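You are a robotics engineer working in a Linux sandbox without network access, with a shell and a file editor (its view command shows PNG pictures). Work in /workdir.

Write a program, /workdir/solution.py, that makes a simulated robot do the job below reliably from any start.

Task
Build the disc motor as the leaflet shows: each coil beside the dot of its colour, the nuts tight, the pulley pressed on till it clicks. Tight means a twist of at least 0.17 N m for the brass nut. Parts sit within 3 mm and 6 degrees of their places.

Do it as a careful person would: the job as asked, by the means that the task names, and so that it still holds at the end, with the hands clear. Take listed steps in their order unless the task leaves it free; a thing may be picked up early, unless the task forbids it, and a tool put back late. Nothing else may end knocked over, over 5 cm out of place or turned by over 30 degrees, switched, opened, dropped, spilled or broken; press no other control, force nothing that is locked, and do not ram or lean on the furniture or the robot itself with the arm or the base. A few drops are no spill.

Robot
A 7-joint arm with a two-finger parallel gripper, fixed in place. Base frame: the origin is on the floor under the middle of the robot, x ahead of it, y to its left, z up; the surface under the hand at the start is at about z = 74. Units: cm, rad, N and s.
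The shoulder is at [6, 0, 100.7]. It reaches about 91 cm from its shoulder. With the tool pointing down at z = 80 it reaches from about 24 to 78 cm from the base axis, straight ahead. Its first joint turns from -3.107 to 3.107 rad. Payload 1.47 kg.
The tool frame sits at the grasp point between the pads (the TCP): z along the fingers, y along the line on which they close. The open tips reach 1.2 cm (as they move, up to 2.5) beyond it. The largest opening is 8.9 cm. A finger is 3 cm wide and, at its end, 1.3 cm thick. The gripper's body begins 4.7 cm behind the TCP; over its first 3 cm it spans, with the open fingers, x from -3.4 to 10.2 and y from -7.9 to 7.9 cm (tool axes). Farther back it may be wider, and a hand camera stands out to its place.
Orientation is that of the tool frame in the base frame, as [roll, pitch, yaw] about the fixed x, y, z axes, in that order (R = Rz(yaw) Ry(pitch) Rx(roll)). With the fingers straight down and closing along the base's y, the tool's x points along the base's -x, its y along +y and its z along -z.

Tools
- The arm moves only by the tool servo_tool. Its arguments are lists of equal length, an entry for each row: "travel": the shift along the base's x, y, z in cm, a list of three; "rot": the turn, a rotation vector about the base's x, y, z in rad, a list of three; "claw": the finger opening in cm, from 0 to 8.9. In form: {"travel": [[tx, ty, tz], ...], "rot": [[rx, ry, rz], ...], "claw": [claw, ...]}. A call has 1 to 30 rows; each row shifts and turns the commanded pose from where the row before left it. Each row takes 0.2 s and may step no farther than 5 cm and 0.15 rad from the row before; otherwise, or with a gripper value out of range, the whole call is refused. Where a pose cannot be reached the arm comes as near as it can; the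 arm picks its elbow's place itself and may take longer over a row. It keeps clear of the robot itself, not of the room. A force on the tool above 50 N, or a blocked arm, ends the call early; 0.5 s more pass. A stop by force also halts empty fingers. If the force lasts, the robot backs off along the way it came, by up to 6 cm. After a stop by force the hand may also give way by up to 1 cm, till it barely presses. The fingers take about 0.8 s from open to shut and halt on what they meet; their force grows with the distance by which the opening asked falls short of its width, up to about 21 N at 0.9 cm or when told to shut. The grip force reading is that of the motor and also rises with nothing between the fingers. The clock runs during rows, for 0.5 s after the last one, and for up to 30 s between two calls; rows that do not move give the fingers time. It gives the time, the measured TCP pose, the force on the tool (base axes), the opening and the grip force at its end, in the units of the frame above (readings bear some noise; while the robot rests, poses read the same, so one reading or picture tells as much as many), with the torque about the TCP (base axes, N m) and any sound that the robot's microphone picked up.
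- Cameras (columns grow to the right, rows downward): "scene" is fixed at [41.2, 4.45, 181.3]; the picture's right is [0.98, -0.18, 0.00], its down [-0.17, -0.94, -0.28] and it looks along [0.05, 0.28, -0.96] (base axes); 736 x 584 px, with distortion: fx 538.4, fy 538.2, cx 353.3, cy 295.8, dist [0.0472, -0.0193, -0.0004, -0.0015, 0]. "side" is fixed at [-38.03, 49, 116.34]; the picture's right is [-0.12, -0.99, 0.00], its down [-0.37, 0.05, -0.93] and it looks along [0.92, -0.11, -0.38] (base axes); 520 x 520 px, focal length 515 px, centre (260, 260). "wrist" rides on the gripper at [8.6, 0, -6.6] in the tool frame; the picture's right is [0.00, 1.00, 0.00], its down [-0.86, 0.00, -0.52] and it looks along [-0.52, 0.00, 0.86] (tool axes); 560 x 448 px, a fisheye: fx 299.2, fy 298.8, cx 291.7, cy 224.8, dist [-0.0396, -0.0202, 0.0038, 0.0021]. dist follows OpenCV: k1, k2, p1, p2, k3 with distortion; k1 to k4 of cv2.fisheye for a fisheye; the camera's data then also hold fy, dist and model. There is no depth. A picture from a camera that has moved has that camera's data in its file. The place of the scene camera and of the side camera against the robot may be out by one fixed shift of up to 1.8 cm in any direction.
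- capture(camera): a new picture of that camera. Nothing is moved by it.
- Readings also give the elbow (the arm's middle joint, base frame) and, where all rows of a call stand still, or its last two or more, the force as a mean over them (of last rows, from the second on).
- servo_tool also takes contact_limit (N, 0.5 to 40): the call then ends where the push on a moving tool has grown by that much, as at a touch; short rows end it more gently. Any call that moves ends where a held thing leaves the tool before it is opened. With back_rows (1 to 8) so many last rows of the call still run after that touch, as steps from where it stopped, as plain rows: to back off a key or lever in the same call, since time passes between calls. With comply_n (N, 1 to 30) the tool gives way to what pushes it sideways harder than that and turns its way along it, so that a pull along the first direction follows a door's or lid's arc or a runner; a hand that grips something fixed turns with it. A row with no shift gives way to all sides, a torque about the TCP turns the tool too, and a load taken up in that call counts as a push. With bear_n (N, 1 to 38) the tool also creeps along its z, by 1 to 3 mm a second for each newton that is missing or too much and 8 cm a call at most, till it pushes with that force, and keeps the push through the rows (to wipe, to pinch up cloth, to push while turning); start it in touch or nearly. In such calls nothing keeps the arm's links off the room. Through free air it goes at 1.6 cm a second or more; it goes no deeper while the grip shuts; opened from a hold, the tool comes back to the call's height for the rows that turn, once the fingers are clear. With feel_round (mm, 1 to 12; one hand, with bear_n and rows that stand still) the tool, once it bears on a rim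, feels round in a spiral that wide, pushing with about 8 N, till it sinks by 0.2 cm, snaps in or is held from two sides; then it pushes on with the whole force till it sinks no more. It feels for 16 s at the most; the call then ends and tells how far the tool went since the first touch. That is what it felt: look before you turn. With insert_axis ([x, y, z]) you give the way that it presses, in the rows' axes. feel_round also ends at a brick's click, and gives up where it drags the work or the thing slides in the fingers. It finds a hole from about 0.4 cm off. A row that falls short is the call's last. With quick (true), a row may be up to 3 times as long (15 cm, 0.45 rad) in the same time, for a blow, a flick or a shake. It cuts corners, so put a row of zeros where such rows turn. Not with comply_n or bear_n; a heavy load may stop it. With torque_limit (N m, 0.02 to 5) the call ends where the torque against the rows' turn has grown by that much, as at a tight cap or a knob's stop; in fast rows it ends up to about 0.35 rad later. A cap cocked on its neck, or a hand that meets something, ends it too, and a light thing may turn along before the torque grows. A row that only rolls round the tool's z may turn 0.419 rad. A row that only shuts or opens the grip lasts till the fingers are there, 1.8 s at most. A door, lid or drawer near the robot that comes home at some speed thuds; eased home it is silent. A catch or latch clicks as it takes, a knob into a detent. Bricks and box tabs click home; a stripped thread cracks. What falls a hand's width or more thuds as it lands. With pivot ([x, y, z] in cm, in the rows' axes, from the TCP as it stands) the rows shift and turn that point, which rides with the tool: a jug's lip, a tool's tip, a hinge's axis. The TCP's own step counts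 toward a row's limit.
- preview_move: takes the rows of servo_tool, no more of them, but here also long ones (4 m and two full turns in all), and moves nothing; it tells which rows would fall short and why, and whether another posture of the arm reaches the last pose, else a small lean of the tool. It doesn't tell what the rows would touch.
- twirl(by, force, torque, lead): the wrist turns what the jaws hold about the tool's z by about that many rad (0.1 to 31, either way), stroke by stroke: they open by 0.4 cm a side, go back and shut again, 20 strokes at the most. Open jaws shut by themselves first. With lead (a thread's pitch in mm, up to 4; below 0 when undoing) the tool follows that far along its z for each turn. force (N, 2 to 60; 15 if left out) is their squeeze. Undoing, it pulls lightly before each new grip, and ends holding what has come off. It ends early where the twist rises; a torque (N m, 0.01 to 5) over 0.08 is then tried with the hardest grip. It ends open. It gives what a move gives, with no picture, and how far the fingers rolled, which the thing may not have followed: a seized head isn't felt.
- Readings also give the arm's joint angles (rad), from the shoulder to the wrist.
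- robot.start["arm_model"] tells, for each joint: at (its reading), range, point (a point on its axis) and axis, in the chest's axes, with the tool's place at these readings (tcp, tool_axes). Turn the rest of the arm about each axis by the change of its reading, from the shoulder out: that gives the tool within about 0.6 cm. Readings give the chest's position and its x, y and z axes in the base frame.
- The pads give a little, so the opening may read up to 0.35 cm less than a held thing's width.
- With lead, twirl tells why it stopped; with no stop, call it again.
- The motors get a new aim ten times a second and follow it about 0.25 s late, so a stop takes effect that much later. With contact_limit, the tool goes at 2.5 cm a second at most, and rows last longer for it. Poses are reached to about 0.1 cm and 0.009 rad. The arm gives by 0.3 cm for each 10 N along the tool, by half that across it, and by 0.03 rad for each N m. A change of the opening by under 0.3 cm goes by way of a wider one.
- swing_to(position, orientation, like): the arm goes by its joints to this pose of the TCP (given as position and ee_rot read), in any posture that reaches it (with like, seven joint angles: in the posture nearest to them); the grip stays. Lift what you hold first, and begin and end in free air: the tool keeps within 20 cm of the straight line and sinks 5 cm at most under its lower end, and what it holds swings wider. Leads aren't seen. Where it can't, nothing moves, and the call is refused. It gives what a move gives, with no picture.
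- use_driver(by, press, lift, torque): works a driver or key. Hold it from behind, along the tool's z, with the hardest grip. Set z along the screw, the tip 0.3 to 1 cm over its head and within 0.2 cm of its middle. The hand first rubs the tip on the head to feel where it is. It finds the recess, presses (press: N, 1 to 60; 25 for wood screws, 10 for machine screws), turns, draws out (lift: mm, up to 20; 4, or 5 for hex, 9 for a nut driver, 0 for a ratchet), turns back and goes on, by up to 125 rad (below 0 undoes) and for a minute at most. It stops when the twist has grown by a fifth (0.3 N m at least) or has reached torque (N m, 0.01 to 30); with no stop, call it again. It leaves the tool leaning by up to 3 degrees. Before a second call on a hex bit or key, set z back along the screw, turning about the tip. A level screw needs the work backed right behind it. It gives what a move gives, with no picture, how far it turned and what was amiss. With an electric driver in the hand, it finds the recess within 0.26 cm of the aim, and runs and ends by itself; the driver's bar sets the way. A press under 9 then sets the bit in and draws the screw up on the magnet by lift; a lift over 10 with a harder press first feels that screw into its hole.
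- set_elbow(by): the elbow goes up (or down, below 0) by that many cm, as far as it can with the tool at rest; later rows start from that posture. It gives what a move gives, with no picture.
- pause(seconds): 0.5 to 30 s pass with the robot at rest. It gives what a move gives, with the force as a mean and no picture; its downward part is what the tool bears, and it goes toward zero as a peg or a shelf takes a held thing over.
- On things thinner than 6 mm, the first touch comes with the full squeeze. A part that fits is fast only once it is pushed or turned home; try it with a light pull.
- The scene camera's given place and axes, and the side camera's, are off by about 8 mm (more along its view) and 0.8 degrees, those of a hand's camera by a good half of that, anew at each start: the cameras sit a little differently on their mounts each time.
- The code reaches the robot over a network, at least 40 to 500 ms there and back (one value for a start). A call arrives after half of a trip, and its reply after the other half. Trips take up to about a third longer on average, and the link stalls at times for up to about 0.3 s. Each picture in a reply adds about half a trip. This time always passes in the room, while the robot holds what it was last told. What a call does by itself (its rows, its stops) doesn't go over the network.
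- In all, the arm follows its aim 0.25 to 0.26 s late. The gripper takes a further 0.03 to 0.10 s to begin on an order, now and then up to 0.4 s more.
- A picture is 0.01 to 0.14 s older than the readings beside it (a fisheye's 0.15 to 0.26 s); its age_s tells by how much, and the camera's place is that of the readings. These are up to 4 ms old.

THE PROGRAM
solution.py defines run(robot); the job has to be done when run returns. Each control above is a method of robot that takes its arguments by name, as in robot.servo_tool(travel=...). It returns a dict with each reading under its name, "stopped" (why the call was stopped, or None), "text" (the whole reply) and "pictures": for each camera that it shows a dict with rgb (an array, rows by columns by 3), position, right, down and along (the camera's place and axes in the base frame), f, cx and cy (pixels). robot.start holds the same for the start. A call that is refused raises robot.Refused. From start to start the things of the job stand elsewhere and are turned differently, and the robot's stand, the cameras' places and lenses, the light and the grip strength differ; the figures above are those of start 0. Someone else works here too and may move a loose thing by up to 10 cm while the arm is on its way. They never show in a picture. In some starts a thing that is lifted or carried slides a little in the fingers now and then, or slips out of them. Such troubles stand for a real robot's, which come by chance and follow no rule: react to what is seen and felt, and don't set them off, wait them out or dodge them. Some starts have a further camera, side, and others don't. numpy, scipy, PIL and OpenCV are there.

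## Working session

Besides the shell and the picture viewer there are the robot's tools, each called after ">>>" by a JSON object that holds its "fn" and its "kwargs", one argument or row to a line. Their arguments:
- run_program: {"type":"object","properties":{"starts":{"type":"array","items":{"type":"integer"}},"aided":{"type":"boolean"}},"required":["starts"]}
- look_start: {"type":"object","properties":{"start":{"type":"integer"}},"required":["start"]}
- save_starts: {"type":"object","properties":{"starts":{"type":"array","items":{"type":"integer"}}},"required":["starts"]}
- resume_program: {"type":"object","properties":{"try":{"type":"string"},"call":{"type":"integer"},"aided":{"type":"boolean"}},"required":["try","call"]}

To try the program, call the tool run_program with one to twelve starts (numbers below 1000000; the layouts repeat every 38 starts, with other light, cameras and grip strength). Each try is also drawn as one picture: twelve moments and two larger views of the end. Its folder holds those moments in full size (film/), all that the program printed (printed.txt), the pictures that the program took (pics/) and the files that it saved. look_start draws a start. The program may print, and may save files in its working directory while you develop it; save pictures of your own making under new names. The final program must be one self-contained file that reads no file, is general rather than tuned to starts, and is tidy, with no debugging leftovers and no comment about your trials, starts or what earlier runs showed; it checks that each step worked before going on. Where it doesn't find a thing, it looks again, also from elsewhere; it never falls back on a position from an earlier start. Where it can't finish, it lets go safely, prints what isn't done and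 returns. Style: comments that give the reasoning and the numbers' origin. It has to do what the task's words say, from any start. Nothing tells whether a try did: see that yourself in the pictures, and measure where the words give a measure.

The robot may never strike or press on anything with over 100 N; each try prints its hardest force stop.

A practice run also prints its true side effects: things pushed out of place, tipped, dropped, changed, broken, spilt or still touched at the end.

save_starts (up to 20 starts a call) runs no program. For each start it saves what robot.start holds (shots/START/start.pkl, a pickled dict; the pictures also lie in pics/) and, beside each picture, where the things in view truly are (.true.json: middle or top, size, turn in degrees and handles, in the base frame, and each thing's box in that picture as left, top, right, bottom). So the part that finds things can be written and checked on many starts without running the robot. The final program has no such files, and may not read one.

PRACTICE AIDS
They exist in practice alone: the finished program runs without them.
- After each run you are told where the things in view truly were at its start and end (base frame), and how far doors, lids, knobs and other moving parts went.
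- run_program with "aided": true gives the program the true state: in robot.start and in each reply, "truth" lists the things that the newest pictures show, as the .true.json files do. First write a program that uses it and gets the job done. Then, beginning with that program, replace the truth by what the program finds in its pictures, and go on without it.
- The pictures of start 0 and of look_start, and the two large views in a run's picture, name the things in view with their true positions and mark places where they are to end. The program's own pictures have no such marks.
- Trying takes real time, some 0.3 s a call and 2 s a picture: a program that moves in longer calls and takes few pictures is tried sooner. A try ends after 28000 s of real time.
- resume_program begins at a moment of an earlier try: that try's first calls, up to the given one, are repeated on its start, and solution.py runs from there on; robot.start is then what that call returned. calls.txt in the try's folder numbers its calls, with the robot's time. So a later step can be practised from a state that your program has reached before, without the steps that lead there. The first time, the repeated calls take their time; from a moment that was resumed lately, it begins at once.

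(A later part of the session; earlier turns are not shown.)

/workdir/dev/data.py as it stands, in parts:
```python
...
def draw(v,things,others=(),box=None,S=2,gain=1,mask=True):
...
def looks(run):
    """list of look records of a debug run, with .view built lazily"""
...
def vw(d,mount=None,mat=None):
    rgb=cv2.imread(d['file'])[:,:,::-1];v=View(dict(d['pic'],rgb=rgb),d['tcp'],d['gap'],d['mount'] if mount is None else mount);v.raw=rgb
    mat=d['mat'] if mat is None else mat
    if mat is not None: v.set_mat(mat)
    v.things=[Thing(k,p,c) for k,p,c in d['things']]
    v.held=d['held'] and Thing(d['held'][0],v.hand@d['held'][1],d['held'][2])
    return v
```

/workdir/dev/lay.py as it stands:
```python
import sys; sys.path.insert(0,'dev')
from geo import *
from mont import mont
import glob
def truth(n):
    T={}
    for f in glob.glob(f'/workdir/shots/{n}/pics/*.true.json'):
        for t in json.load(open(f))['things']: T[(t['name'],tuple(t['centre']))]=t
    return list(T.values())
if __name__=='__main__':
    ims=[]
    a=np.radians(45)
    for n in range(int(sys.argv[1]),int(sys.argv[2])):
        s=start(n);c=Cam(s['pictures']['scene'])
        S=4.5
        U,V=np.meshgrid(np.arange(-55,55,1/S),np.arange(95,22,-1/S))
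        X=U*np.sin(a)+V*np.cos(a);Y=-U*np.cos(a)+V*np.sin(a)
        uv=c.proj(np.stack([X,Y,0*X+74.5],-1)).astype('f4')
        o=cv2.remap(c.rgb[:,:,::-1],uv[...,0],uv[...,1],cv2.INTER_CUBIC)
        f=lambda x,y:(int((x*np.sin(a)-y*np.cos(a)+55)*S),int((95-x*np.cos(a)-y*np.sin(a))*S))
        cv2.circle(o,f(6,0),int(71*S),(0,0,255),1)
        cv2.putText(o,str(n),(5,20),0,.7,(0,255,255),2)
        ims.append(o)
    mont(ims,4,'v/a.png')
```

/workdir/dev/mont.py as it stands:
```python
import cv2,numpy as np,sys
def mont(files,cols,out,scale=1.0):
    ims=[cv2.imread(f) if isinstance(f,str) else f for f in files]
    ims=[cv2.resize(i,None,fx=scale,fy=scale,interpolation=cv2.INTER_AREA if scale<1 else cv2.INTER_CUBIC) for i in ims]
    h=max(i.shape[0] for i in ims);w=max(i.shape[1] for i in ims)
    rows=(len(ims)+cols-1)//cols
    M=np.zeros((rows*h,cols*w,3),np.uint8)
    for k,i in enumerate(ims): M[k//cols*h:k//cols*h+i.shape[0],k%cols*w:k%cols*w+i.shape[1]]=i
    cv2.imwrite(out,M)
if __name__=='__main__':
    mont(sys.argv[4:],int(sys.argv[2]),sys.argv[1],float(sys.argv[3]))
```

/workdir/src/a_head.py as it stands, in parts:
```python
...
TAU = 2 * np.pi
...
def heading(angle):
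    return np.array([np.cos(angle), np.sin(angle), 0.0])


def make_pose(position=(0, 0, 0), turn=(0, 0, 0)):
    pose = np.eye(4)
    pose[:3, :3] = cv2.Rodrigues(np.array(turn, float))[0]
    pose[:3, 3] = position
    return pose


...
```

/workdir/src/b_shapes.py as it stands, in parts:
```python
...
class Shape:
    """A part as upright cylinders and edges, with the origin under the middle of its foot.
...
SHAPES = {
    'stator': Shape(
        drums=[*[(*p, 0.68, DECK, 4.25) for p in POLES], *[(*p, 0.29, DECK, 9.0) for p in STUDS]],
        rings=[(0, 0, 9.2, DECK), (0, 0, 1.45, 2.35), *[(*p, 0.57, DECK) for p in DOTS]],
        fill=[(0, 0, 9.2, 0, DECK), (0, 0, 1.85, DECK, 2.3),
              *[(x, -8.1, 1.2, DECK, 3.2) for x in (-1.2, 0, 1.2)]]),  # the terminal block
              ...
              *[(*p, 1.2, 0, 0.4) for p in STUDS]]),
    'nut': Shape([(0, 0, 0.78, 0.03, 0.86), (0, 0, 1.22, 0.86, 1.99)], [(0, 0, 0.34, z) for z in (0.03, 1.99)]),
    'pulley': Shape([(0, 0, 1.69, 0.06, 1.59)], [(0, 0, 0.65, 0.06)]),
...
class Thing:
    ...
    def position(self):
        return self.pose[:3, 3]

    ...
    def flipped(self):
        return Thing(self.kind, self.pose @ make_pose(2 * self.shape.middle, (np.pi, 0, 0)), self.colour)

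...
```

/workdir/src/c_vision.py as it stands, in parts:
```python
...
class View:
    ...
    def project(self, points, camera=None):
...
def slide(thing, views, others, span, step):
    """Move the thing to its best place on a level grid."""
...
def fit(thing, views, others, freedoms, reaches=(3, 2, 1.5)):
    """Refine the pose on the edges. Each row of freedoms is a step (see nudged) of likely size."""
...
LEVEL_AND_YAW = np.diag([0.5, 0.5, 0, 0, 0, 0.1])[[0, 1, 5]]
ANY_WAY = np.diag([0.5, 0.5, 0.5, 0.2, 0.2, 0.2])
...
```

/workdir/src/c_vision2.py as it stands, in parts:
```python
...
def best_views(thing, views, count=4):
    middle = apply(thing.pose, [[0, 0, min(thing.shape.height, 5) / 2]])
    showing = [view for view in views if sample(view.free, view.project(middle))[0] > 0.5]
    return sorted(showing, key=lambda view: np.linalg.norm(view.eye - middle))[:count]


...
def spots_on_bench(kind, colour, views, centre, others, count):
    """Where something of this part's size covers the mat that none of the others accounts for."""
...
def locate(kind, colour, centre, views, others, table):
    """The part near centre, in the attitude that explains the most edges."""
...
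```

```bash
cd /workdir; sed -n 400,760p src/e_job.py; cat src/f_test.py; cat dev/data.py; cat dev/build.sh
```

```text
        for pitch in np.linspace(-0.3, 0.3, 13):
            guess = Thing(thing.kind, make_pose(pads, pitch * closing) @ make_pose(-pads) @ thing.pose)
            result = scores(guess, [view], others, shifts, coarse=True) - 0.05 * np.hypot(*steps.T)
            guess.pose[:3, 3] += shifts[result.argmax()]
            tries.append((result.max() - 0.1 * abs(pitch), guess))
        freedoms = [[*0.1 * across, 0, 0, 0], [*0.1 * along, 0, 0, 0], [*0.03 * closing, 0, 0, 0],
                    [0, 0, 0, *0.05 * closing], [0, 0, 0, *0.05 * (thing.kind == 'plate') * UP]]
        guesses = [tries[0][1], max(tries, key=lambda pair: pair[0])[1]]
        near, far = (fit(guess, [view], others, freedoms) for guess in guesses)
        best = guesses[int(far > near + 0.05)]
        grasp = np.linalg.inv(view.hand) @ best.pose; log('held', thing.kind, known, near, far, grasp[:3, 3] - self.grasp[:3, 3], np.degrees(Rotation.from_matrix(grasp[:3, :3] @ self.grasp[:3, :3].T).as_rotvec()))  #DBG
        # One view tells distance less well than the bench did, so only a clear gain counts.
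        if scores(best, [view], others)[0] > known + 0.12:
            thing.pose, self.grasp = best.pose, np.linalg.inv(view.hand) @ best.pose

    def aim_for(self, position, yaw):
        """The aim at which the held part rests on a surface at position, upright if it can."""
        shape, (lean, tilt) = self.held.shape, way_to_rest(self.grasp[:3, 2])
        height = shape.radius if lean == TAU / 4 else shape.height / 2
        return aim_with(apply(self.grasp, shape.middle), position + height * UP, yaw, tilt)

    def release(self, spare):
        """Open a little, and rise until the tips are above the part."""
        arm, thing = self.arm, self.held
        thing.pose, self.held = arm.hand @ self.grasp, None
        arm.grip(self.width + spare)
        rise = thing.skin[:, 2].max() + 2.0 - lowest(arm.aim, finger_boxes(arm.gap))
        arm.move(raised(arm.aim, rise), step=1.0)

    def plan_drop(self, position, yaws):
        """Of these yaws, the one that leaves the most room when the fingers open, and that room."""
        arm, points, boxes = self.arm, self.obstacles(), finger_boxes(self.width + 0.7) + BODY
        plans = []
        for yaw in yaws:
            aim = self.aim_for(position, yaw)
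            if reachable(aim) and reachable(raised(aim, 8)):
                room = clearance(aim, boxes, points)
                turn = abs(yaw - bearing_of(position) - arm.aim[3] + bearing_of(arm.aim))
                plans.append((min(room, 1.0) - 0.03 * turn, yaw, room))
        log('plan_drop', np.array(max(plans, default=[0])))  #DBG
        return max(plans)[1:] if plans else (yaws[len(yaws) // 2], -1)

    def free_spot(self, keep_off):
        """A place nearby, in easy reach, with room to put the held part down and grip it anew."""
        thing, (lean, tilt) = self.held, way_to_rest(self.grasp[:3, 2])
        points = np.vstack([self.obstacles(), *keep_off])
        spots = np.array([polar_aim(self.facing + bearing, distance, self.table, 0, 0)[:3]
                          for bearing, distance in lattice(np.arange(-1.3, 1.1, 0.03), range(40, 65, 2))])
        spots = spots[[cv2.pointPolygonTest(self.bench, spot[:2].tolist(), True) > 0 for spot in spots]]
        room = cKDTree(points[:, :2]).query(spots[:, :2])[0] - thing.shape.radius
        merit = np.minimum(room, 6) - 0.1 * np.linalg.norm(spots - self.arm.aim[:3], axis=1)
        spots = spots[np.argsort(-merit)]
        for spot in spots:
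            aims = [np.array([*spot + 3 * UP, bearing_of(spot), t]) for t in (tilt, *STEEPEST * bool(lean))]
            if all(reachable(aim) and reachable(raised(aim, 8))
                   and clearance(aim, finger_boxes(6) + BODY, points) > 1.2 for aim in aims):
                return spot
        return spots[0]

    def set_down(self, keep_off=()):
        """Put the held part on the bench. If it has to lie, it is pointed at the shoulder, which
        suits the steep grasp that rights it."""
        arm, thing = self.arm, self.held
        spot = self.free_spot(keep_off)
        lean = way_to_rest(self.grasp[:3, 2])[0]
        log('SET DOWN', thing.kind, spot, way_to_rest(self.grasp[:3, 2]))  #DBG
        rolls = np.array([-TAU / 4, TAU / 4] if abs(self.grasp[1, 2]) > 0.7 else [0]) if lean else ROLLS
        yaw, _ = self.plan_drop(spot, bearing_of(spot) + rolls)
        self.travel(self.aim_for(spot + 1.5 * UP, yaw))
        self.check_held(arm.look())
        arm.move(self.aim_for(spot + 0.7 * UP, yaw), self.aim_for(spot - 0.5 * UP, yaw), step=0.2, contact_limit=3)
        self.check_grip()
        self.release(1.0)
        if not lean:
            thing.pose = make_pose([*thing.position[:2], self.table], yaw_of(thing.pose) * UP)
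            self.loose.append(thing)
            return thing
        arm.move(within_reach(raised(arm.aim, 4)))
        thing = self.examine(thing.kind, thing.colour, thing.middle)
        if thing is None:
            raise Trouble('the part did not stay where it was laid')
        return thing

    def hook_nearer(self, plate):
        """Draw in a plate whose boss is out of reach, with the shut tips in its nearest window."""
        arm, tip = self.arm, [-1.5, 0, finger_tip(0)]
        yaw, tilt = bearing_of(plate.position), 0.85

        def at_window(rise):
            window = min(apply(plate.pose, [(*p, 0) for p in WINDOWS]), key=range_of)
            return aim_with(tip, window + rise * UP, yaw, tilt)

        arm.claw = 0
        self.travel(within_reach(at_window(2.5)))
        if settle(plate, [arm.look()], self.things(), 0.8) < CONVINCING['plate']:
            raise Trouble('the plate is not where it was')
        arm.move(at_window(1.0), at_window(-0.2), step=0.2, contact_limit=3)
        pull = range_of(plate.position) - 80
        arm.move(polar_aim(bearing_of(arm.aim), range_of(arm.aim) - pull, *arm.aim[2:]), step=0.5)
        arm.move(raised(arm.aim, 5))
        plate.pose = make_pose(-(pull - 0.8) * heading(yaw)) @ plate.pose
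        view = arm.look()
        spin(plate, [view], self.things(), np.linspace(-0.5, 0.5, 11))
        if settle(plate, [view], self.things(), 2) < CONVINCING['plate']:
            raise Trouble('the plate did not follow the fingers')

    # ------------------------------------------------------------ the stator

    def farthest_stud(self, shift=0):
        return max(range_of(stud + shift) for stud in apply(self.stator.pose, [(*p, 0) for p in STUDS]))

    def bring_stator_within_reach(self):
        """Nuts need the hand upright over each stud. If one is too far, slide the stator nearer."""
        for _ in range(3):
            if self.farthest_stud() < 69.5:  # the upright hand reaches 70 cm where sleeves enter
                return
            start = self.stator.position.copy()
            shifts = [next((d * way for d in np.arange(1, 20, 0.5) if self.farthest_stud(d * way) < 68), 20 * way)
                      for way in map(heading, bearing_of(start) + np.pi + np.linspace(-0.8, 0.8, 9))]

            def room(shift, thing):
                track = np.linspace(start, start + shift, 9)[1:, :2]
                return cKDTree(thing.skin[:, :2]).query(track)[0].min() - self.stator.shape.radius

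            def bother(shift):
                crowding = [max(2 - room(shift, t), 0) * (1 if t in self.loose else 3) for t in self.things(self.stator)]
                return sum(crowding) + 0.3 * np.linalg.norm(shift)

            shift = min(shifts, key=bother)
            log('PULL', shift, [(t.kind, round(room(shift, t), 1)) for t in self.things(self.stator) if room(shift, t) < 4])  #DBG
            for thing in [thing for thing in self.loose if room(shift, thing) < 1.0]:
                self.pick(thing, self.plan_grasp(thing))
                self.set_down([self.stator.skin + shift])
            self.pull_stator(shift)

    def pull_stator(self, shift):
        """Pulled by its leading pole, the stator follows without turning much."""
        def pole_aim():
            pole = max(apply(self.stator.pose, [(*p, 2.6) for p in POLES]), key=lambda p: p @ shift)
            across = np.arctan2(*(pole - self.stator.position)[1::-1]) + TAU / 4
            yaw = bearing_of(pole) + wrap(across - bearing_of(pole), np.pi)
            return aim_with([0, 0, finger_tip(1.4)], pole, yaw, 0)

        arm = self.arm
        arm.claw = 2.8
        self.travel(raised(pole_aim(), 4))
        self.check_stator(arm.look())
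        if arm.move(raised(pole_aim(), 2.5), pole_aim(), step=0.45, contact_limit=5):
            raise Trouble('the fingers met something on the way down to the pole')
        arm.grip(0)
        start = arm.hand[:3, 3] * [1, 1, 0]
        arm.move(arm.aim + [*shift, 0, 0], step=0.6)
        end = arm.hand[:3, 3] * [1, 1, 0]
        arm.grip(2.8)
        arm.move(raised(arm.aim, 9))
        view = arm.look()
        # The pole has come along with the hand; the stator may have swung round it.
        guesses = [Thing('stator', make_pose(end, turn * UP) @ make_pose(-start) @ self.stator.pose)
                   for turn in np.linspace(-0.8, 0.8, 55)]
        self.stator = max(guesses, key=lambda guess: slide(guess, [view], (), 0.6, 0.2))
        self.check_stator(view)

    # ------------------------------------------------------------ fitting parts

    def yaws_for(self, seat):
        bearing = bearing_of(self.seat_position(seat, 0))
        if seat.kind == 'nut':  # wound up, ready for the first stroke
            return np.array([bearing + STROKE / 2])
        if seat.kind == 'plate':  # one of the three ways in which its holes meet the studs
            twist = yaw_of(hand_pose(self.arm.aim) @ self.grasp) - self.arm.aim[3]
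            rolls = wrap(yaw_of(self.stator.pose) - twist + np.arange(3) * TAU / 3 - bearing)
            return bearing + rolls[np.abs(rolls) < ROLL_LIMIT - 0.1]
        return bearing + ROLLS

    def take(self, thing, seat):
        """Get the part into the hand in a grasp that suits its seat, by way of the bench if need be."""
        for _ in range(6):
            plan = self.plan_grasp(thing)
            if plan is None and thing.kind == 'plate' and thing.upright:
                self.hook_nearer(thing)
                plan = self.plan_grasp(thing)
            self.pick(thing, plan)
            if plan.plain:
                return
            # Tall parts leave room for a tilted hand at their seats, and stand poorly on the bench.
            if seat.kind in ('shaft', 'sleeve') and way_to_rest(self.grasp[:3, 2])[0] == 0:
                if self.plan_drop(self.seat_position(seat, seat.height), self.yaws_for(seat))[1] > 0.3:
                    return
            thing = self.set_down()
        raise Trouble(f'the {seat.name} could not be set upright')

    def above_seat(self, height):
        """How far the held part's foot stands above this height on the stator."""
        self.check_grip()
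        return (self.arm.hand @ self.grasp)[2, 3] - self.table - height

    def insert(self, seat):
        """Lower the held part into its seat. If it lands on a rim, feel round for the hole."""
        arm, height = self.arm, THREAD if seat.kind == 'nut' else seat.height
        # The fingers land on the plate's boss 0.3 cm before the upper bearing is home.
        slack = 0.55 if seat.name == 'upper bearing' else 0.25
        # Parts slide home with less than 8 N; the pulley's catch takes about 10 N.
        force, beyond = {'nut': (4, 0.45), 'pulley': (14, 0.9)}.get(seat.kind, (8, 0.45))
        yaw, _ = self.plan_drop(self.seat_position(seat, height), self.yaws_for(seat))

        def at(level):
            return self.aim_for(self.seat_position(seat, level), yaw)

        self.travel(at(seat.entry + 1.2))
        for _ in range(2):
            # Part and stator are measured in the same picture, so the camera's errors cancel.
            view = arm.look()
            self.check_held(view)
            self.check_stator(view)
            yaw = min(self.yaws_for(seat), key=lambda y: abs(y - yaw)) if seat.kind == 'plate' else yaw
            arm.move(at(seat.entry + 0.3), at(height - beyond), step=0.3, contact_limit=force)
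            log('lowered', self.above_seat(height))  #DBG
            if self.above_seat(height) > slack and 'snap' not in arm.sounds:
                arm.rows([arm.aim] * 2, bear_n=10, feel_round=4, insert_axis=[0, 0, -1])
                arm.catch_up()
                log('felt', self.above_seat(height))  #DBG
            if self.above_seat(height) < slack or 'snap' in arm.sounds:
                return
            if arm.move(raised(arm.aim, -self.above_seat(seat.entry + 1.2)), step=0.45, contact_limit=8):
                self.release(0.7)  # it is stuck, and more pull would lift the stator
                break
        raise Trouble(f'the {seat.name} did not go home')

    def screw_on(self):
        """Spin the nut down in long strokes of the wrist, then let twirl tighten it."""
        arm, start = self.arm, self.arm.aim.copy()
        for stroke in range(14):  # the 6 mm of thread take 7 strokes
            if stroke:
                arm.grip(self.width + 0.9)
                arm.rows(list(np.linspace(arm.aim, [*arm.aim[:3], *start[3:]], 14)[1:]))
                arm.grip(0)
                if abs(arm.gap - self.width) > 0.3:
                    break
            low = raised(arm.aim, -PITCH * STROKE / TAU)
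            if arm.rows([low, *np.linspace(low, low - [0, 0, 0, STROKE, 0], 14)[1:]], torque_limit=0.1):
                # 0.24 N m leaves a margin over the 0.17 asked for.
                reply = arm.note(arm.robot.twirl(by=1.5, lead=10 * PITCH, torque=0.24))
                arm.catch_up()
                if 'torque asked' in (reply['stopped'] or ''):
                    return
        self.release(0.9)
        raise Trouble('the nut did not get tight')

    def press(self, seat, gap, force):
        """Push the seated part home with the finger tips; tells how far it then stands proud."""
        arm, top = self.arm, seat.height + SHAPES[seat.kind].height

        def at(level):
            return aim_with([0, 0, finger_tip(gap)], self.seat_position(seat, level), arm.aim[3], 0)

        arm.claw = max(arm.claw, 2.5)
        self.travel(at(seat.entry + 2.5))
        arm.grip(gap)
        arm.move(at(top + 0.8), at(top - 0.3 - 0.03 * force), step=0.2, contact_limit=force)
        proud = arm.hand[2, 3] - finger_tip(gap) - self.table - top
        log('pressed', proud)  #DBG
        arm.move(at(seat.entry + 2.5), step=1.0)
        arm.grip(4.5)
        return proud

    def sits_in(self, thing, seat):
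        """Whether a part that slipped or was let go is in this seat already, a nut on its thread."""
        offset = thing.position - self.seat_position(seat, seat.height)
        slack = {'nut': THREAD - seat.height, 'pulley': 0.5}.get(seat.kind, 0)
        return lean_of(thing.pose) < 0.1 and np.hypot(*offset[:2]) < 0.3 and offset[2] < slack + 0.2

    def verify(self, seat):
        """The part's edges must show where the leaflet has it."""
        view = self.arm.look()
        self.check_stator(view)
        part = self.seated(seat)
        score = fit(part, [view], self.things(), np.diag([0.05, 0.05, 0.1, 0.01, 0.01, 0.01]))
        offset = part.position - self.seated(seat).position
        log('VERIFY', seat.name, scores(self.seated(seat), [view], self.things())[0], score, offset, np.degrees(part.pose[:2, 2]))  #DBG
        if score < 0.3 or np.linalg.norm(offset) > 0.45:
            raise Trouble(f'the {seat.name} does not show in its place')

    def fit_part(self, seat):
        log('SEAT', seat.name, seat.colour)  #DBG
        self.step = self.seats.index(seat)  #DBG
        choice = [thing for thing in self.loose if (thing.kind, thing.colour) == (seat.kind, seat.colour)]
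        if not choice:
            raise Trouble(f'no {seat.kind} was found')
        # What lies on or by the motor goes first, as it may be in the way of the others.
        thing = min(choice, key=lambda thing: np.linalg.norm(thing.position - self.stator.position))
        if not self.sits_in(thing, seat):
            self.take(thing, seat)
            self.insert(seat)
        elif seat.kind == 'nut':
            thing.pose = make_pose(thing.position)
            self.pick(thing, self.plan_grasp(thing, [STROKE / 2]))
        else:
            self.loose.remove(thing)
            self.travel(np.array([*self.seat_position(seat, 14), bearing_of(thing.position), 0]))
        if seat.kind == 'nut':
            self.screw_on()
        if self.held:
            self.release(1.3 if seat.kind == 'nut' else 0.7)
        # 1.7 cm leaves the shaft free between the fingers.
        if seat.name == 'upper bearing' and self.press(seat, 1.7, 5) > 0.25:
            raise Trouble('the upper bearing stands proud')
        if seat.kind == 'pulley' and 'snap' not in self.arm.sounds:
            self.press(seat, 0, 20)
            if 'snap' not in self.arm.sounds:
                raise Trouble('the pulley did not click')
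        self.verify(seat)
        seat.done, self.arm.sounds = True, ''

    def let_go(self):
        """Put down what the hand still holds after trouble."""
        if self.held and self.arm.gap < self.width - 0.6:
            self.held = None
        if self.held:
            self.set_down()

    def build(self):
        """Work through the leaflet. After trouble, put down what is held and look everything over."""
        troubles, surveyed = 0, False
        for seat in self.seats:
            while not seat.done:
                try:
                    if not surveyed:
                        self.let_go()
                        self.survey(troubles)
                        surveyed = True
                    if seat is self.seats[0]:
                        self.bring_stator_within_reach()
                    self.fit_part(seat)
                    troubles = 0
                except (Trouble, self.arm.robot.Refused) as trouble:
                    print(f'{seat.name}: {str(trouble)[:70]}')
                    log('TROUBLE', trouble, 'at', self.arm.reply['clock'])  #DBG
                    troubles, surveyed = troubles + 1, False
                    if troubles > 4:
                        return


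DROPS = {}  #DBG
def run(robot):
    global LOG, DUMP; LOG = open('log.txt', 'w'); DUMP = open('looks.pkl', 'wb'); t0 = time.time()  #DBG
    job = Job(robot)
    job.step = -1; test_setup(job)  #DBG
    job.build()
    try:
        job.let_go()
    except (Trouble, robot.Refused) as trouble:
        print(f'Putting down: {trouble}')
    job.withdraw()
    job.arm.look(); log('real', time.time() - t0)  #DBG
    left = [seat.name for seat in job.seats if not seat.done]
    print('Not done: ' + ', '.join(left) if left else 'The motor is built.')
def test_setup(job):  #DBG
    pass  #DBG
import sys,glob,pickle,json,time
sys.path.insert(0,'/workdir/dev')
for f in sorted(glob.glob('/workdir/src/*.py')): exec(compile(open(f).read(),f,'exec'))
from mont import mont
from lay import truth
np.set_printoptions(precision=3,suppress=True,linewidth=200)
KIND={'stator plate':'stator','ball bearing':'bearing','motor shaft':'shaft','rotor disc':'rotor','spacer sleeve':'sleeve','bearing plate':'plate','brass nut':'nut'}
def kind(n): return 'coil' if 'coil' in n else 'pulley' if 'pulley' in n else KIND.get(n,n)
def load9(s,run='009'):
    D=pickle.load(open(f'/workdir/runs/{run}_start{s}/shots.pkl','rb'));F=sorted(glob.glob(f'/workdir/runs/{run}_start{s}/pics/*_wrist.png'))[1:]
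    b=[]
    for d in D:
        p=d['pic'];Rt=np.array([p['right'],p['down'],p['along']]).T@MOUNT[:3,:3].T;d['t2']=np.array(p['position'])-Rt@MOUNT[:3,3];b.append(d['t2']-d['tcp'])
    b=np.mean(b,0);V=[]
    for d,f in zip(D,F):
        p=dict(d['pic'],rgb=cv2.imread(f)[:,:,::-1]);v=View(p,d['t2']-b,d['gap'],MOUNT);v.tag=d['tag'];v.raw=p['rgb'];V.append(v)
    return V
def true_things(s):
    return [Thing(kind(t['name']),make_pose([*t['centre'][:2],t['foot_top_z'][0]],[0,0,np.radians(t['yaw'])]),t['name'].split()[0]) for t in truth(s) if kind(t['name']) in SHAPES]
def draw(v,things,others=(),box=None,S=2,gain=1,mask=True):
    im=np.clip(v.raw[:,:,::-1]*float(gain),0,255).astype('u1');im=cv2.resize(im,None,fx=S,fy=S,interpolation=cv2.INTER_CUBIC)
    if mask:
        cs,_=cv2.findContours(cv2.resize(v.free.astype('u1'),None,fx=S,fy=S,interpolation=0),cv2.RETR_LIST,cv2.CHAIN_APPROX_SIMPLE);cv2.drawContours(im,cs,-1,(255,0,255),1)
    for t in things:
        P,N=v.edges(t,others)
        for u in (v.project(apply(t.pose,P))+.5)*S-.5: cv2.circle(im,(int(u[0]*16),int(u[1]*16)),12,(0,255,0),-1,cv2.LINE_AA,4)
    if box is not None:
        c=v.project(apply(things[0].pose,[0,0,things[0].shape.height/2]))*S
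        im=cv2.getRectSubPix(im,(int(box*S),int(box*S)),(float(round(c[0])),float(round(c[1]))))
    return im
def calibrated(s):
    V=load9(s);m,p=pickle.load(open('/workdir/dev/cal9.pkl','rb'))[s]
    for v in V: v.set_mount(m)
    T=true_things(s)
    for t in T:
        if t.kind=='stator': t.pose=p
        else: t.pose[2,3]+=p[2,3]-74
        if t.kind=='plate':
            vs=[v for v in V if v.tag=='bearing plate'];p0=t.pose.copy();best=[]
            for a in (0,60):
                t.pose=nudged(p0,np.array([0,0,0,0,0,np.radians(a)]));best.append((slide(t,vs,(),3,.2),a,t.pose))
            t.pose=max(best,key=lambda b:b[0])[2];fit(t,vs,(),LEVEL_AND_YAW)
    return V,T
def closest(V,t,n=1): return sorted([v for v in V if sample(v.free,v.project(t.position[None]+[0,0,1]))[0]>.9],key=lambda v:np.linalg.norm(v.eye-t.position)*(1+np.linalg.norm(v.project(t.position)-[290,224])/400))[:n]
def looks(run):
    """list of look records of a debug run, with .view built lazily"""
    D=[];f=open(f'/workdir/runs/{run}/looks.pkl','rb')
    while True:
        try: D.append(pickle.load(f))
        except Exception: break
    F=sorted(glob.glob(f'/workdir/runs/{run}/pics/*_wrist.png'),key=lambda p:int(p.split('/')[-1].split('_')[0]))[1:]
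    for d,fn in zip(D,F): d['file']=fn
    return [None]+D
def vw(d,mount=None,mat=None):
    rgb=cv2.imread(d['file'])[:,:,::-1];v=View(dict(d['pic'],rgb=rgb),d['tcp'],d['gap'],d['mount'] if mount is None else mount);v.raw=rgb
    mat=d['mat'] if mat is None else mat
    if mat is not None: v.set_mat(mat)
    v.things=[Thing(k,p,c) for k,p,c in d['things']]
    v.held=d['held'] and Thing(d['held'][0],v.hand@d['held'][1],d['held'][2])
    return v
# dev/build.sh [final]: joins src/*.py into solution.py; "final" strips the #DBG lines
cd /workdir; if [ "$1" = final ]; then cat src/*.py | grep -v '#DBG' > solution.py; else cat src/*.py > solution.py; fi; python3 -c "import solution"
```

```bash
cd /workdir; for s in 11 33 25; do echo == $s; grep -n -E "^(SEAT|TROUBLE|look|PICK)" runs/013_start$s/log.txt | awk -F: '{printf "%s | ", $2}' | cut -c1-2500; echo; done
```

```text
== 11
look 1 | look 2 | look 3 | look 4 | look 5 | look 6 | look 7 | look 8 | look 9 | look 10 | look 11 | look 12 | look 13 | look 14 | look 15 | look 16 | look 17 | SEAT lower bearing None | PICK bearing None [58.77 42.13 74.01] | look 18 | look 19 | look 20 | look 21 | SEAT coil red | PICK coil red [28.64 35.54 74.01] | look 22 | look 23 | look 24 | look 25 | SEAT coil yellow | PICK coil yellow [31.39 42.33 74.01] | look 26 | look 27 | look 28 | look 29 | SEAT coil blue | PICK coil blue [29.86 50.57 74.01] | look 30 | look 31 | TROUBLE the arm was stopped on its way | look 32 | look 33 | look 34 | look 35 | look 36 | look 37 | look 38 | look 39 | look 40 | look 41 | SEAT coil blue | PICK coil blue [41.27 40.98 74.01] | look 42 | look 43 | look 44 | look 45 | SEAT coil red | PICK coil red [43.17 48.91 74.01] | look 46 | look 47 | look 48 | look 49 | SEAT coil yellow | PICK coil yellow [21.57 43.77 74.01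] | look 50 | look 51 | look 52 | look 53 | SEAT coil blue | PICK coil blue [22.28 63.11 74.01] | look 54 | look 55 | look 56 | look 57 | SEAT shaft None | PICK shaft None [46.81 52.21 74.11] | look 58 | look 59 | look 60 | look 61 | SEAT rotor None | PICK rotor None [57.71 14.36 74.01] | look 62 | look 63 | look 64 | look 65 | SEAT sleeve None | PICK sleeve None [61.33 36.2  74.01] | look 66 | look 67 | look 68 | look 69 | SEAT sleeve None | PICK sleeve None [17.04 40.77 74.01] | look 70 | look 71 | look 72 | look 73 | SEAT sleeve None | PICK sleeve None [51.12 65.8  74.01] | look 74 | look 75 | look 76 | look 77 | SEAT bearing plate None | PICK plate None [74.68 20.48 74.01] | look 78 | look 79 | look 80 | PICK plate None [67.51 17.68 74.01] | look 81 | look 82 | look 83 | look 84 | SEAT upper bearing None | PICK bearing None [37.08 55.52 74.01] | look 85 | look 86 | look 87 | look 88 | SEAT nut None | PICK nut None [63.88 -2.24 74.01] | look 89 | look 90 | look 91 | look 92 | SEAT nut None | PICK nut None [73.1   1.51 74.01] | look 93 | look 94 | look 95 | look 96 | SEAT nut None | PICK nut None [68.55 -7.81 74.01] | look 97 | look 98 | TROUBLE the arm was stopped on its way | look 99 | look 100 | look 101 | look 102 | look 103 | look 104 | look 105 | look 106 | look 107 | look 108 | SEAT nut None | TROUBLE no nut was found at 858.5 | look 109 | look 110 | look 111 | look 112 | look 113 | look 114 | look 115 | look 116 | look 117 | look 118 | look 119 | SEAT nut None | TROUBLE no nut was found at 897.4 | look 120 | 

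== 33
look 1 | look 2 | look 3 | look 4 | look 5 | look 6 | look 7 | look 8 | look 9 | look 10 | look 11 | look 12 | look 13 | look 14 | look 15 | look 16 | look 17 | look 18 | look 19 | SEAT lower bearing None | PICK bearing None [53.4  50.67 73.98] | look 20 | look 21 | look 22 | look 23 | SEAT coil red | PICK coil red [44.59 34.8  73.98] | look 24 | look 25 | look 26 | look 27 | SEAT coil yellow | PICK coil yellow [35.07 49.45 73.98] | look 28 | look 29 | look 30 | look 31 | SEAT coil blue | PICK coil blue [33.22 58.28 73.98] | look 32 | look 33 | look 34 | look 35 | SEAT coil red | PICK coil red [42.63 46.24 73.98] | look 36 | look 37 | look 38 | look 39 | SEAT coil yellow | PICK coil yellow [29.59 36.88 73.98] | look 40 | look 41 | look 42 | look 43 | SEAT coil blue | PICK coil blue [23.06 47.53 73.98] | look 44 | look 45 | look 46 | look 47 | SEAT shaft None | PICK shaft None [50.35 55.72 74.08] | look 48 | look 49 | look 50 | look 51 | SEAT rotor None | PICK rotor None [58.44 17.46 73.98] | look 52 | look 53 | look 54 | look 55 | SEAT sleeve None | PICK sleeve None [48.08 26.81 73.98] | look 56 | look 57 | look 58 | look 59 | SEAT sleeve None | PICK sleeve None [36.16 54.65 73.98] | look 60 | look 61 | look 62 | look 63 | SEAT sleeve None | PICK sleeve None [39.56 62.5  73.98] | look 64 | look 65 | look 66 | look 67 | SEAT bearing plate None | PICK plate None [84.21 29.13 73.98] | look 68 | look 69 | look 70 | PICK plate None [57.98 14.86 73.98] | look 71 | look 72 | look 73 | look 74 | SEAT upper bearing None | PICK bearing None [36.25 35.13 73.98] | look 75 | look 76 | look 77 | look 78 | SEAT nut None | PICK nut None [69.18 12.38 73.98] | look 79 | look 80 | TROUBLE the arm was stopped on its way | look 81 | look 82 | look 83 | look 84 | look 85 | look 86 | look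 87 | look 88 | look 89 | look 90 | SEAT nut None | PICK nut None [66.7   7.21 73.98] | look 91 | look 92 | look 93 | look 94 | SEAT nut None | PICK nut None [76.91 -3.92 73.98] | look 95 | look 96 | look 97 | look 98 | SEAT nut None | TROUBLE no nut was found at 932.0 | look 99 | look 100 | look 101 | look 102 | look 103 | look 104 | look 105 | look 106 | look 107 | look 108 | SEAT nut None | TROUBLE no nut was found at 976.4 | look 109 | look 110 | look 111 | look 112 | look 113 | look 114 | look 115 | look 116 | look 117 | look 118 | look 119 | SEAT nut None | PICK nut None [66.91 16.93 73.98] | look 120 | look 121 | look 122 | TROUBLE the nut was lost while it was turned at 1083.0 | look 123

== 25
look 1 | look 2 | look 3 | look 4 | look 5 | look 6 | look 7 | look 8 | look 9 | look 10 | look 11 | look 12 | look 13 | look 14 | look 15 | look 16 | look 17 | SEAT lower bearing None | PICK bearing None [62.87 39.88 74.  ] | look 18 | look 19 | look 20 | look 21 | SEAT coil red | PICK coil red [39.37 38.81 74.  ] | look 22 | look 23 | TROUBLE the arm was stopped on its way | look 24 | look 25 | look 26 | look 27 | look 28 | look 29 | look 30 | look 31 | look 32 | look 33 | look 34 | SEAT coil red | PICK coil red [36.86 33.63 74.  ] | look 35 | look 36 | look 37 | look 38 | SEAT coil yellow | PICK coil yellow [35.53 43.14 74.  ] | look 39 | look 40 | look 41 | look 42 | SEAT coil blue | PICK coil blue [42.62 54.2  74.  ] | look 43 | look 44 | look 45 | look 46 | SEAT coil red | PICK coil red [34.52 37.3  74.  ] | look 47 | look 48 | look 49 | look 50 | SEAT coil yellow | PICK coil yellow [30.34 36.67 74.  ] | look 51 | look 52 | look 53 | look 54 | SEAT coil blue | PICK coil blue [27.63 44.74 74.  ] | look 55 | look 56 | look 57 | look 58 | SEAT shaft None | PICK shaft None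 [53.91 52.21 74.1 ] | look 59 | look 60 | look 61 | look 62 | SEAT rotor None | PICK rotor None [70.97 11.8  74.  ] | look 63 | look 64 | look 65 | look 66 | SEAT sleeve None | PICK sleeve None [45.17 35.47 74.  ] | look 67 | look 68 | look 69 | look 70 | SEAT sleeve None | PICK sleeve None [48.64 50.62 74.  ] | look 71 | look 72 | TROUBLE the arm was stopped on its way | look 73 | look 74 | look 75 | look 76 | look 77 | look 78 | look 79 | look 80 | look 81 | look 82 | look 83 | SEAT sleeve None | PICK sleeve None [39.7  62.94 74.  ] | look 84 | look 85 | look 86 | look 87 | SEAT sleeve None | TROUBLE no sleeve was found at 570.3 | look 88 | look 89 | look 90 | look 91 | look 92 | look 93 | look 94 | look 95 | look 96 | look 97 | look 98 | SEAT sleeve None | TROUBLE no sleeve was found at 609.7 | look 99 | look 100 | look 101 | look 102 | look 103 | look 104 | look 105 | look 106 | look 107 | look 108 | look 109 | SEAT sleeve None | TROUBLE no sleeve was found at 658.4 | look 110 | 
```

```bash
cd /workdir; cat > dev/t3.py <<'E'
from data import *
import data
data.log=lambda *a: print(*a)
log=data.log
for run,rng,kind,pos in (('013_start11',range(109,120),'nut',(66,-5)),('013_start33',range(99,109),'nut',(68,13)),('013_start25',range(88,99),'sleeve',(46.1,35.6))):
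    L=looks(run);V=[vw(L[i]) for i in rng]
    th=vw(L[rng[-1]+1]).things
    table=th[0].position[2]
    print(run,[(t.kind) for t in th])
    centre=np.array([45,20,table])
    t0=time.time();sp=spots_on_bench(kind,None,V,centre,th,8);print(time.time()-t0,[(round(float(s),2),p) for s,p in sp])
    p=np.array([*pos,table+1]);p=min([q for s,q in sp],key=lambda q:np.linalg.norm(q-p))
    vs=best_views(Thing(kind,make_pose(p)),V)
    t0=time.time();t=locate(kind,None,p,vs,th,table);print(time.time()-t0,t.score,t.middle,t.pose[:3,2])
    mont([draw(v,[t],box=60,S=4) for v in vs]+[draw(v,[Thing(kind,t.pose)],box=60,S=4,mask=False)*0+cv2.getRectSubPix(cv2.resize(v.raw[:,:,::-1].copy(),None,fx=4,fy=4,interpolation=cv2.INTER_CUBIC),(240,240),tuple(map(float,v.project(t.middle)*4))) for v in vs],4,f'/workdir/v/{run}.png') if 0 else None
E
cat dev/mont.py; cd dev; python3 t3.py
```

```text
import cv2,numpy as np,sys
def mont(files,cols,out,scale=1.0):
    ims=[cv2.imread(f) if isinstance(f,str) else f for f in files]
    ims=[cv2.resize(i,None,fx=scale,fy=scale,interpolation=cv2.INTER_AREA if scale<1 else cv2.INTER_CUBIC) for i in ims]
    h=max(i.shape[0] for i in ims);w=max(i.shape[1] for i in ims)
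    rows=(len(ims)+cols-1)//cols
    M=np.zeros((rows*h,cols*w,3),np.uint8)
    for k,i in enumerate(ims): M[k//cols*h:k//cols*h+i.shape[0],k%cols*w:k%cols*w+i.shape[1]]=i
    cv2.imwrite(out,M)
if __name__=='__main__':
    mont(sys.argv[4:],int(sys.argv[2]),sys.argv[1],float(sys.argv[3]))
013_start11 ['stator', 'bearing', 'coil', 'coil', 'coil', 'coil', 'coil', 'coil', 'shaft', 'rotor', 'sleeve', 'sleeve', 'sleeve', 'plate', 'bearing', 'nut', 'nut', 'leaflet', 'rack', 'pulley']
1.0239276885986328 [(0.72, array([68.6, -9.6, 75. ])), (0.52, array([58.2, 62. , 75. ])), (0.43, array([-11.8,  68.8,  75. ])), (0.43, array([-9., 66., 75.])), (0.41, array([88.6, 35.6, 75. ])), (0.36, array([18.2, 34. , 75. ])), (0.34, array([65.4, 54.4, 75. ])), (0.33, array([38.2, 14.4, 75. ]))]Traceback (most recent call last):
  File "/workdir/dev/t3.py", line 14, in <module>
    t0=time.time();t=locate(kind,None,p,vs,th,table);print(time.time()-t0,t.score,t.middle,t.pose[:3,2])
                     ~~~~~~^^^^^^^^^^^^^^^^^^^^^^^^^
  File "/workdir/src/c_vision2.py", line 244, in locate
    log('locate', kind, centre, 'rest' * resting, [(round(t.score, 2), int(evidence(t, views, others)[0]), int(np.degrees(lean_of(t.pose)))) for t in best], thing.middle, thing.pose[:3, 2])  #DBG
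                                ~~~~~~~^~~~~~~~~
TypeError: can't multiply sequence by non-int of type 'numpy.bool'
```

```bash
cd /workdir; sed -i "s/'rest' \* resting/'rest' * int(resting)/" src/c_vision2.py; cat >> dev/data.py <<'E'
def crop(v,p,box=60,S=4):
    c=v.project(np.asarray(p,float))*S
    return cv2.getRectSubPix(cv2.resize(v.raw[:,:,::-1].copy(),None,fx=S,fy=S,interpolation=cv2.INTER_CUBIC),(box*S,box*S),(float(round(c[0])),float(round(c[1]))))
E
cat > dev/t3.py <<'E'
from data import *
import data
data.log=lambda *a: print(*a)
log=data.log
ims=[]
for run,rng,kind,pos in (('013_start11',range(109,120),'nut',(68,-9)),('013_start33',range(99,109),'nut',(68,13)),('013_start25',range(88,99),'sleeve',(46.1,35.6))):
    L=looks(run);V=[vw(L[i]) for i in rng]
    th=vw(L[rng[-1]+1]).things
    table=th[0].position[2]
    centre=np.array([45,20,table])
    t0=time.time();sp=spots_on_bench(kind,None,V,centre,th,8);print(time.time()-t0,[(round(float(s),2),p) for s,p in sp])
    p=np.array([*pos,table+1]);p=min([q for s,q in sp],key=lambda q:np.linalg.norm(q-p))
    vs=best_views(Thing(kind,make_pose(p)),V)
    t0=time.time();t=locate(kind,None,p,vs,th,table);print(time.time()-t0,t.score,t.middle,t.pose[:3,2])
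    ims+=[draw(v,[t],box=50,S=4) for v in vs[:3]]+[crop(v,t.middle,50) for v in vs[:3]]
mont(ims,6,'/workdir/v/a.png')
E
cd dev; python3 t3.py
```

```text
1.0936524868011475 [(0.72, array([68.6, -9.6, 75. ])), (0.52, array([58.2, 62. , 75. ])), (0.43, array([-11.8,  68.8,  75. ])), (0.43, array([-9., 66., 75.])), (0.41, array([88.6, 35.6, 75. ])), (0.36, array([18.2, 34. , 75. ])), (0.34, array([65.4, 54.4, 75. ])), (0.33, array([38.2, 14.4, 75. ]))]
locate nut [68.6 -9.6 75. ] rest [(0.26, 32, 170), (0.34, 52, 4), (0.22, 13, 91), (0.21, 5, 90), (0.18, -8, 95), (0.29, 41, 89), (0.22, 12, 91), (0.19, -4, 86), (0.34, 53, 3)] [68.292 -9.776 74.992] [0.048 0.038 0.998]
1.81559157371521 0.3381703707169107 [68.301 -9.774 75.   ] [0. 0. 1.]
0.7493841648101807 [(0.84, array([67.   , 16.8  , 74.979])), (0.52, array([51.8  , 76.4  , 74.979])), (0.44, array([80.6  , 48.   , 74.979])), (0.43, array([-9.4  , 73.2  , 74.979])), (0.38, array([114.6  , -28.4  ,  74.979])), (0.37, array([33.   , 26.4  , 74.979])), (0.36, array([ 0.2  , 67.2  , 74.979])), (0.36, array([58.6  , 69.2  , 74.979]))]
locate nut [67.    16.8   74.979] rest [(0.5, 154, 178), (0.53, 118, 1), (0.25, 24, 82), (0.26, 27, 81), (0.22, 10, 99), (0.24, 18, 84), (0.26, 28, 84), (0.22, 12, 97), (0.53, 118, 1)] [66.897 16.867 75.071] [-0.002 -0.023 -1.   ]
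2.099308967590332 0.5041854993946154 [66.898 16.867 75.071] [-0.003 -0.023 -1.   ]
0.84128737449646 [(0.51, array([46.2  , 35.6  , 74.775])), (0.49, array([28.6  , 89.6  , 74.775])), (0.44, array([ 15.   , -50.   ,  74.775])), (0.42, array([21.8  , 82.4  , 74.775])), (0.41, array([11.4  , 72.   , 74.775])), (0.41, array([17.8  , 78.   , 74.775])), (0.39, array([ 7.4  , 68.   , 74.775])), (0.38, array([ 98.6  , -12.4  ,  74.775]))]
locate sleeve [46.2   35.6   74.775] rest [(0.54, 131, 90), (0.54, 128, 90), (0.55, 133, 90), (0.54, 129, 90), (0.54, 130, 90), (0.55, 133, 90), (0.55, 132, 90), (0.26, 23, 86)] [46.139 35.643 74.841] [-0.95  -0.311 -0.006]
1.8033206462860107 0.5480124462033064 [46.096 35.624 74.841] [0.95  0.311 0.006]
```

View /workdir/v/a.png

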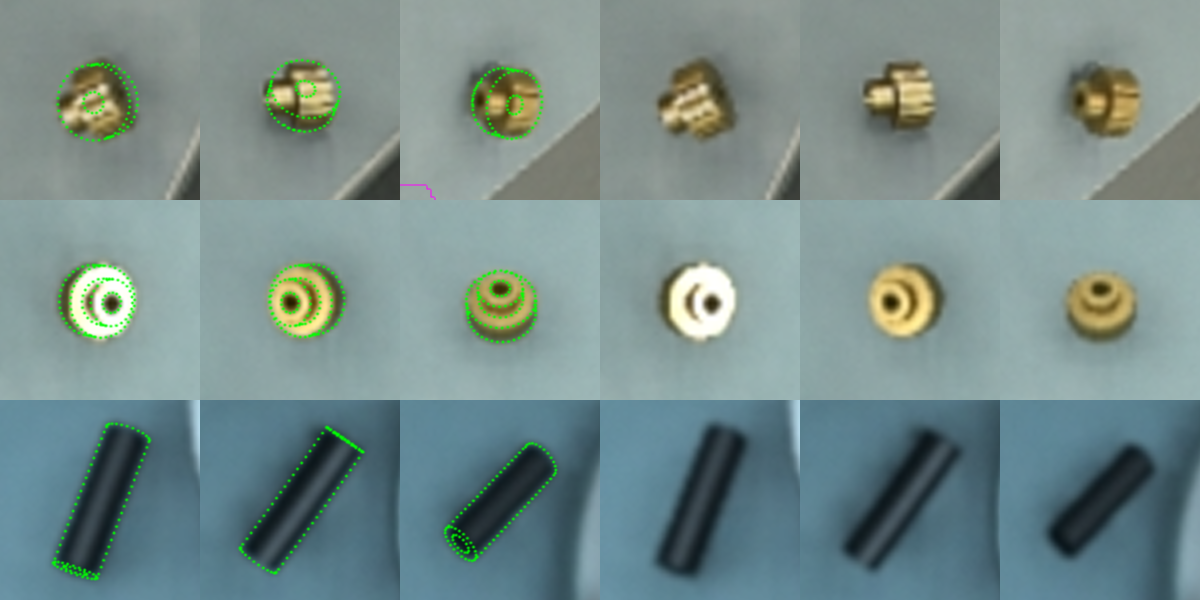

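```bash
cd /workdir/dev; cat > t4.py <<'E'
from data import *
import data
data.log=lambda *a: None
L=looks('013_start33');V=[vw(L[i]) for i in list(range(99,109))]
th=V[-1].things;table=th[0].position[2]
p=np.array([66.9,16.87,table+1]);vs=best_views(Thing('nut',make_pose(p)),V)+[vw(L[120])]
L=looks('013_start11');V2=[vw(L[i]) for i in range(99,120)]
p2=np.array([68.3,-9.8,75.2]);vs2=best_views(Thing('nut',make_pose(p2)),V2,6)
for r in (0.55,0.6,0.65,0.7,0.78):
  for h in (0.7,0.8,0.9):
    SHAPES['nut']=Shape([(0, 0, r, 0.03, h), (0, 0, 1.22, h, 1.99)], [(0, 0, 0.34, z) for z in (0.03, 1.99)])
    t=Thing('nut',make_pose([66.9,16.87,table])).flipped();s=fit(t,vs,(),ANY_WAY)
    best=None
    for a in np.arange(0,TAU,0.3):
        u=Thing('nut',make_pose(p2,np.pi/2*heading(a))@make_pose([0,0,-1]));slide(u,vs2,(),1,.1);s2=fit(u,vs2,(),ANY_WAY)
        if best is None or s2>best[0]: best=(s2,u)
    print(r,h,round(s,2),t.middle,round(best[0],2),best[1].middle,best[1].pose[:3,2])
mont([crop(vs[-1],p,110,3),*[crop(v,p2,55,6) for v in vs2]],4,'/workdir/v/a.png')
E
python3 t4.py
```

```text
0.55 0.7 0.46 [66.879 16.853 74.96 ] 0.25 [68.311 -9.57  75.336] [ 0.044 -0.999 -0.018]
0.55 0.8 0.46 [66.89  16.861 75.   ] 0.27 [68.313 -9.544 75.312] [ 0.068 -0.998 -0.013]
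0.55 0.9 0.47 [66.895 16.862 75.048] 0.27 [68.315 -9.519 75.286] [ 0.063 -0.998 -0.004]
0.6 0.7 0.47 [66.876 16.852 74.976] 0.26 [68.298 -9.57  75.342] [ 0.077 -0.997 -0.016]
0.6 0.8 0.48 [66.886 16.864 75.012] 0.27 [68.292 -9.543 75.305] [ 0.092 -0.996 -0.012]
0.6 0.9 0.49 [66.897 16.862 75.051] 0.27 [68.29  -9.523 75.284] [ 0.099 -0.995  0.001]
0.65 0.7 0.48 [66.877 16.858 74.997] 0.26 [68.292 -9.571 75.344] [ 0.085 -0.996 -0.016]
0.65 0.8 0.49 [66.887 16.863 75.019] 0.27 [68.29  -9.547 75.306] [ 0.098 -0.995 -0.01 ]
0.65 0.9 0.51 [66.898 16.859 75.053] 0.28 [68.29  -9.525 75.285] [ 0.098 -0.995  0.002]
0.7 0.7 0.5 [66.889 16.851 74.993] 0.26 [68.292 -9.576 75.338] [ 0.086 -0.996 -0.015]
0.7 0.8 0.51 [66.9   16.851 75.017] 0.28 [68.291 -9.551 75.309] [ 0.102 -0.995 -0.008]
0.7 0.9 0.52 [66.907 16.855 75.058] 0.28 [68.297 -9.525 75.285] [ 0.081 -0.997  0.   ]
0.78 0.7 0.49 [66.894 16.861 75.012] 0.25 [68.297 -9.582 75.338] [ 0.083 -0.996 -0.015]
0.78 0.8 0.49 [66.904 16.863 75.032] 0.27 [68.303 -9.548 75.291] [ 0.078 -0.997 -0.009]
0.78 0.9 0.5 [66.906 16.871 75.078] 0.27 [68.303 -9.523 75.267] [ 0.078 -0.997  0.002]
```

View /workdir/v/a.png

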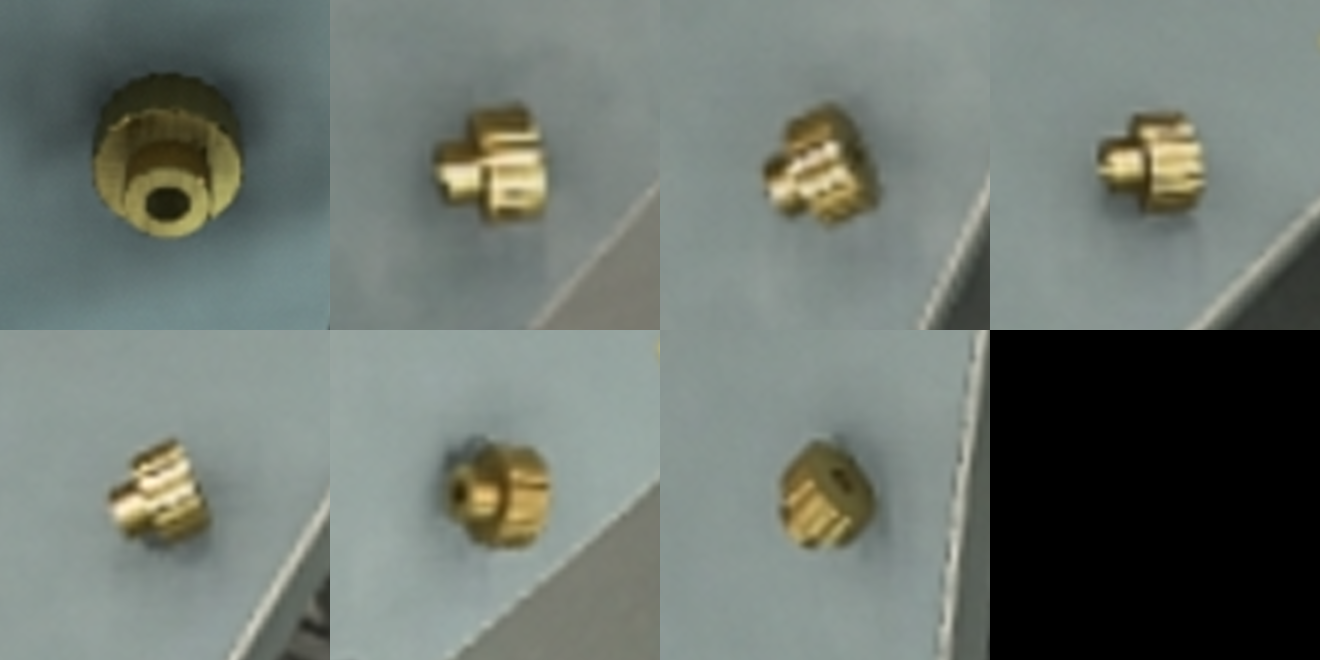

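```bash
cd /workdir; sed -i "s/'nut': Shape(\[(0, 0, 0.78, 0.03, 0.86), (0, 0, 1.22, 0.86, 1.99)\]/'nut': Shape([(0, 0, 0.7, 0.03, 0.86), (0, 0, 1.22, 0.86, 1.99)]/" src/b_shapes.py; cd dev; cat > t4.py <<'E'
from data import *
import data
data.log=lambda *a: None
L=looks('013_start11');ims=[]
p2=np.array([68.3,-9.8,75.25])
for i in range(99,121):
    v=vw(L[i])
    if not best_views(Thing('nut',make_pose(p2)),[v]): continue
    best=None
    for a in np.arange(0,TAU,0.3):
        u=Thing('nut',make_pose(p2,np.pi/2*heading(a))@make_pose([0,0,-1]));slide(u,[v],(),3,.15);s2=fit(u,[v],(),LEVEL_AND_YAW)
        if best is None or s2>best[0]: best=(s2,u)
    print(i,round(best[0],2),best[1].middle,best[1].pose[:3,2]); ims.append(draw(v,[best[1]],box=50,S=5))
mont(ims,5,'/workdir/v/a.png')
E
python3 t4.py; tail -5 ../runs/013_start11/printed.txt; ls ../runs/013_start11
```

```text
99 0.43 [68.268 -9.52  75.25 ] [ 0.133 -0.991  0.   ]
100 0.23 [68.509 -9.858 75.25 ] [-0.998  0.069  0.   ]
101 0.24 [68.464 -9.441 75.25 ] [-0.975 -0.222  0.   ]
102 0.35 [68.325 -9.506 75.25 ] [ 0.144 -0.99   0.   ]
103 0.47 [ 68.372 -10.356  75.25 ] [-0.058  0.998  0.   ]
104 0.4 [ 68.551 -10.053  75.25 ] [-0.782  0.624 -0.   ]
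114 0.39 [ 68.488 -10.223  75.25 ] [-0.347  0.938  0.   ]
115 0.41 [68.313 -9.562 75.25 ] [ 0.072 -0.997  0.   ]
116 0.26 [68.483 -9.588 75.25 ] [-0.997  0.075  0.   ]
117 0.34 [68.262 -9.54  75.25 ] [ 0.092 -0.996  0.   ]
118 0.27 [68.535 -9.711 75.25 ] [-1.     0.029  0.   ]
119 0.39 [68.262 -9.549 75.25 ] [ 0.094 -0.996  0.   ]
120 0.4 [68.262 -9.555 75.25 ] [ 0.087 -0.996  0.   ]
coil: the arm was stopped on its way: stopped in row 13: the held thing left the tool; the commanded pose is now the measured one
nut: the arm was stopped on its way: stopped in row 9: the held thing left the tool; the commanded pose is now the measured one
nut: no nut was found
nut: no nut was found
Not done: nut, pulley
calls.txt
film
film.png
log.txt
looks.pkl
pics
printed.txt
solution.py
```

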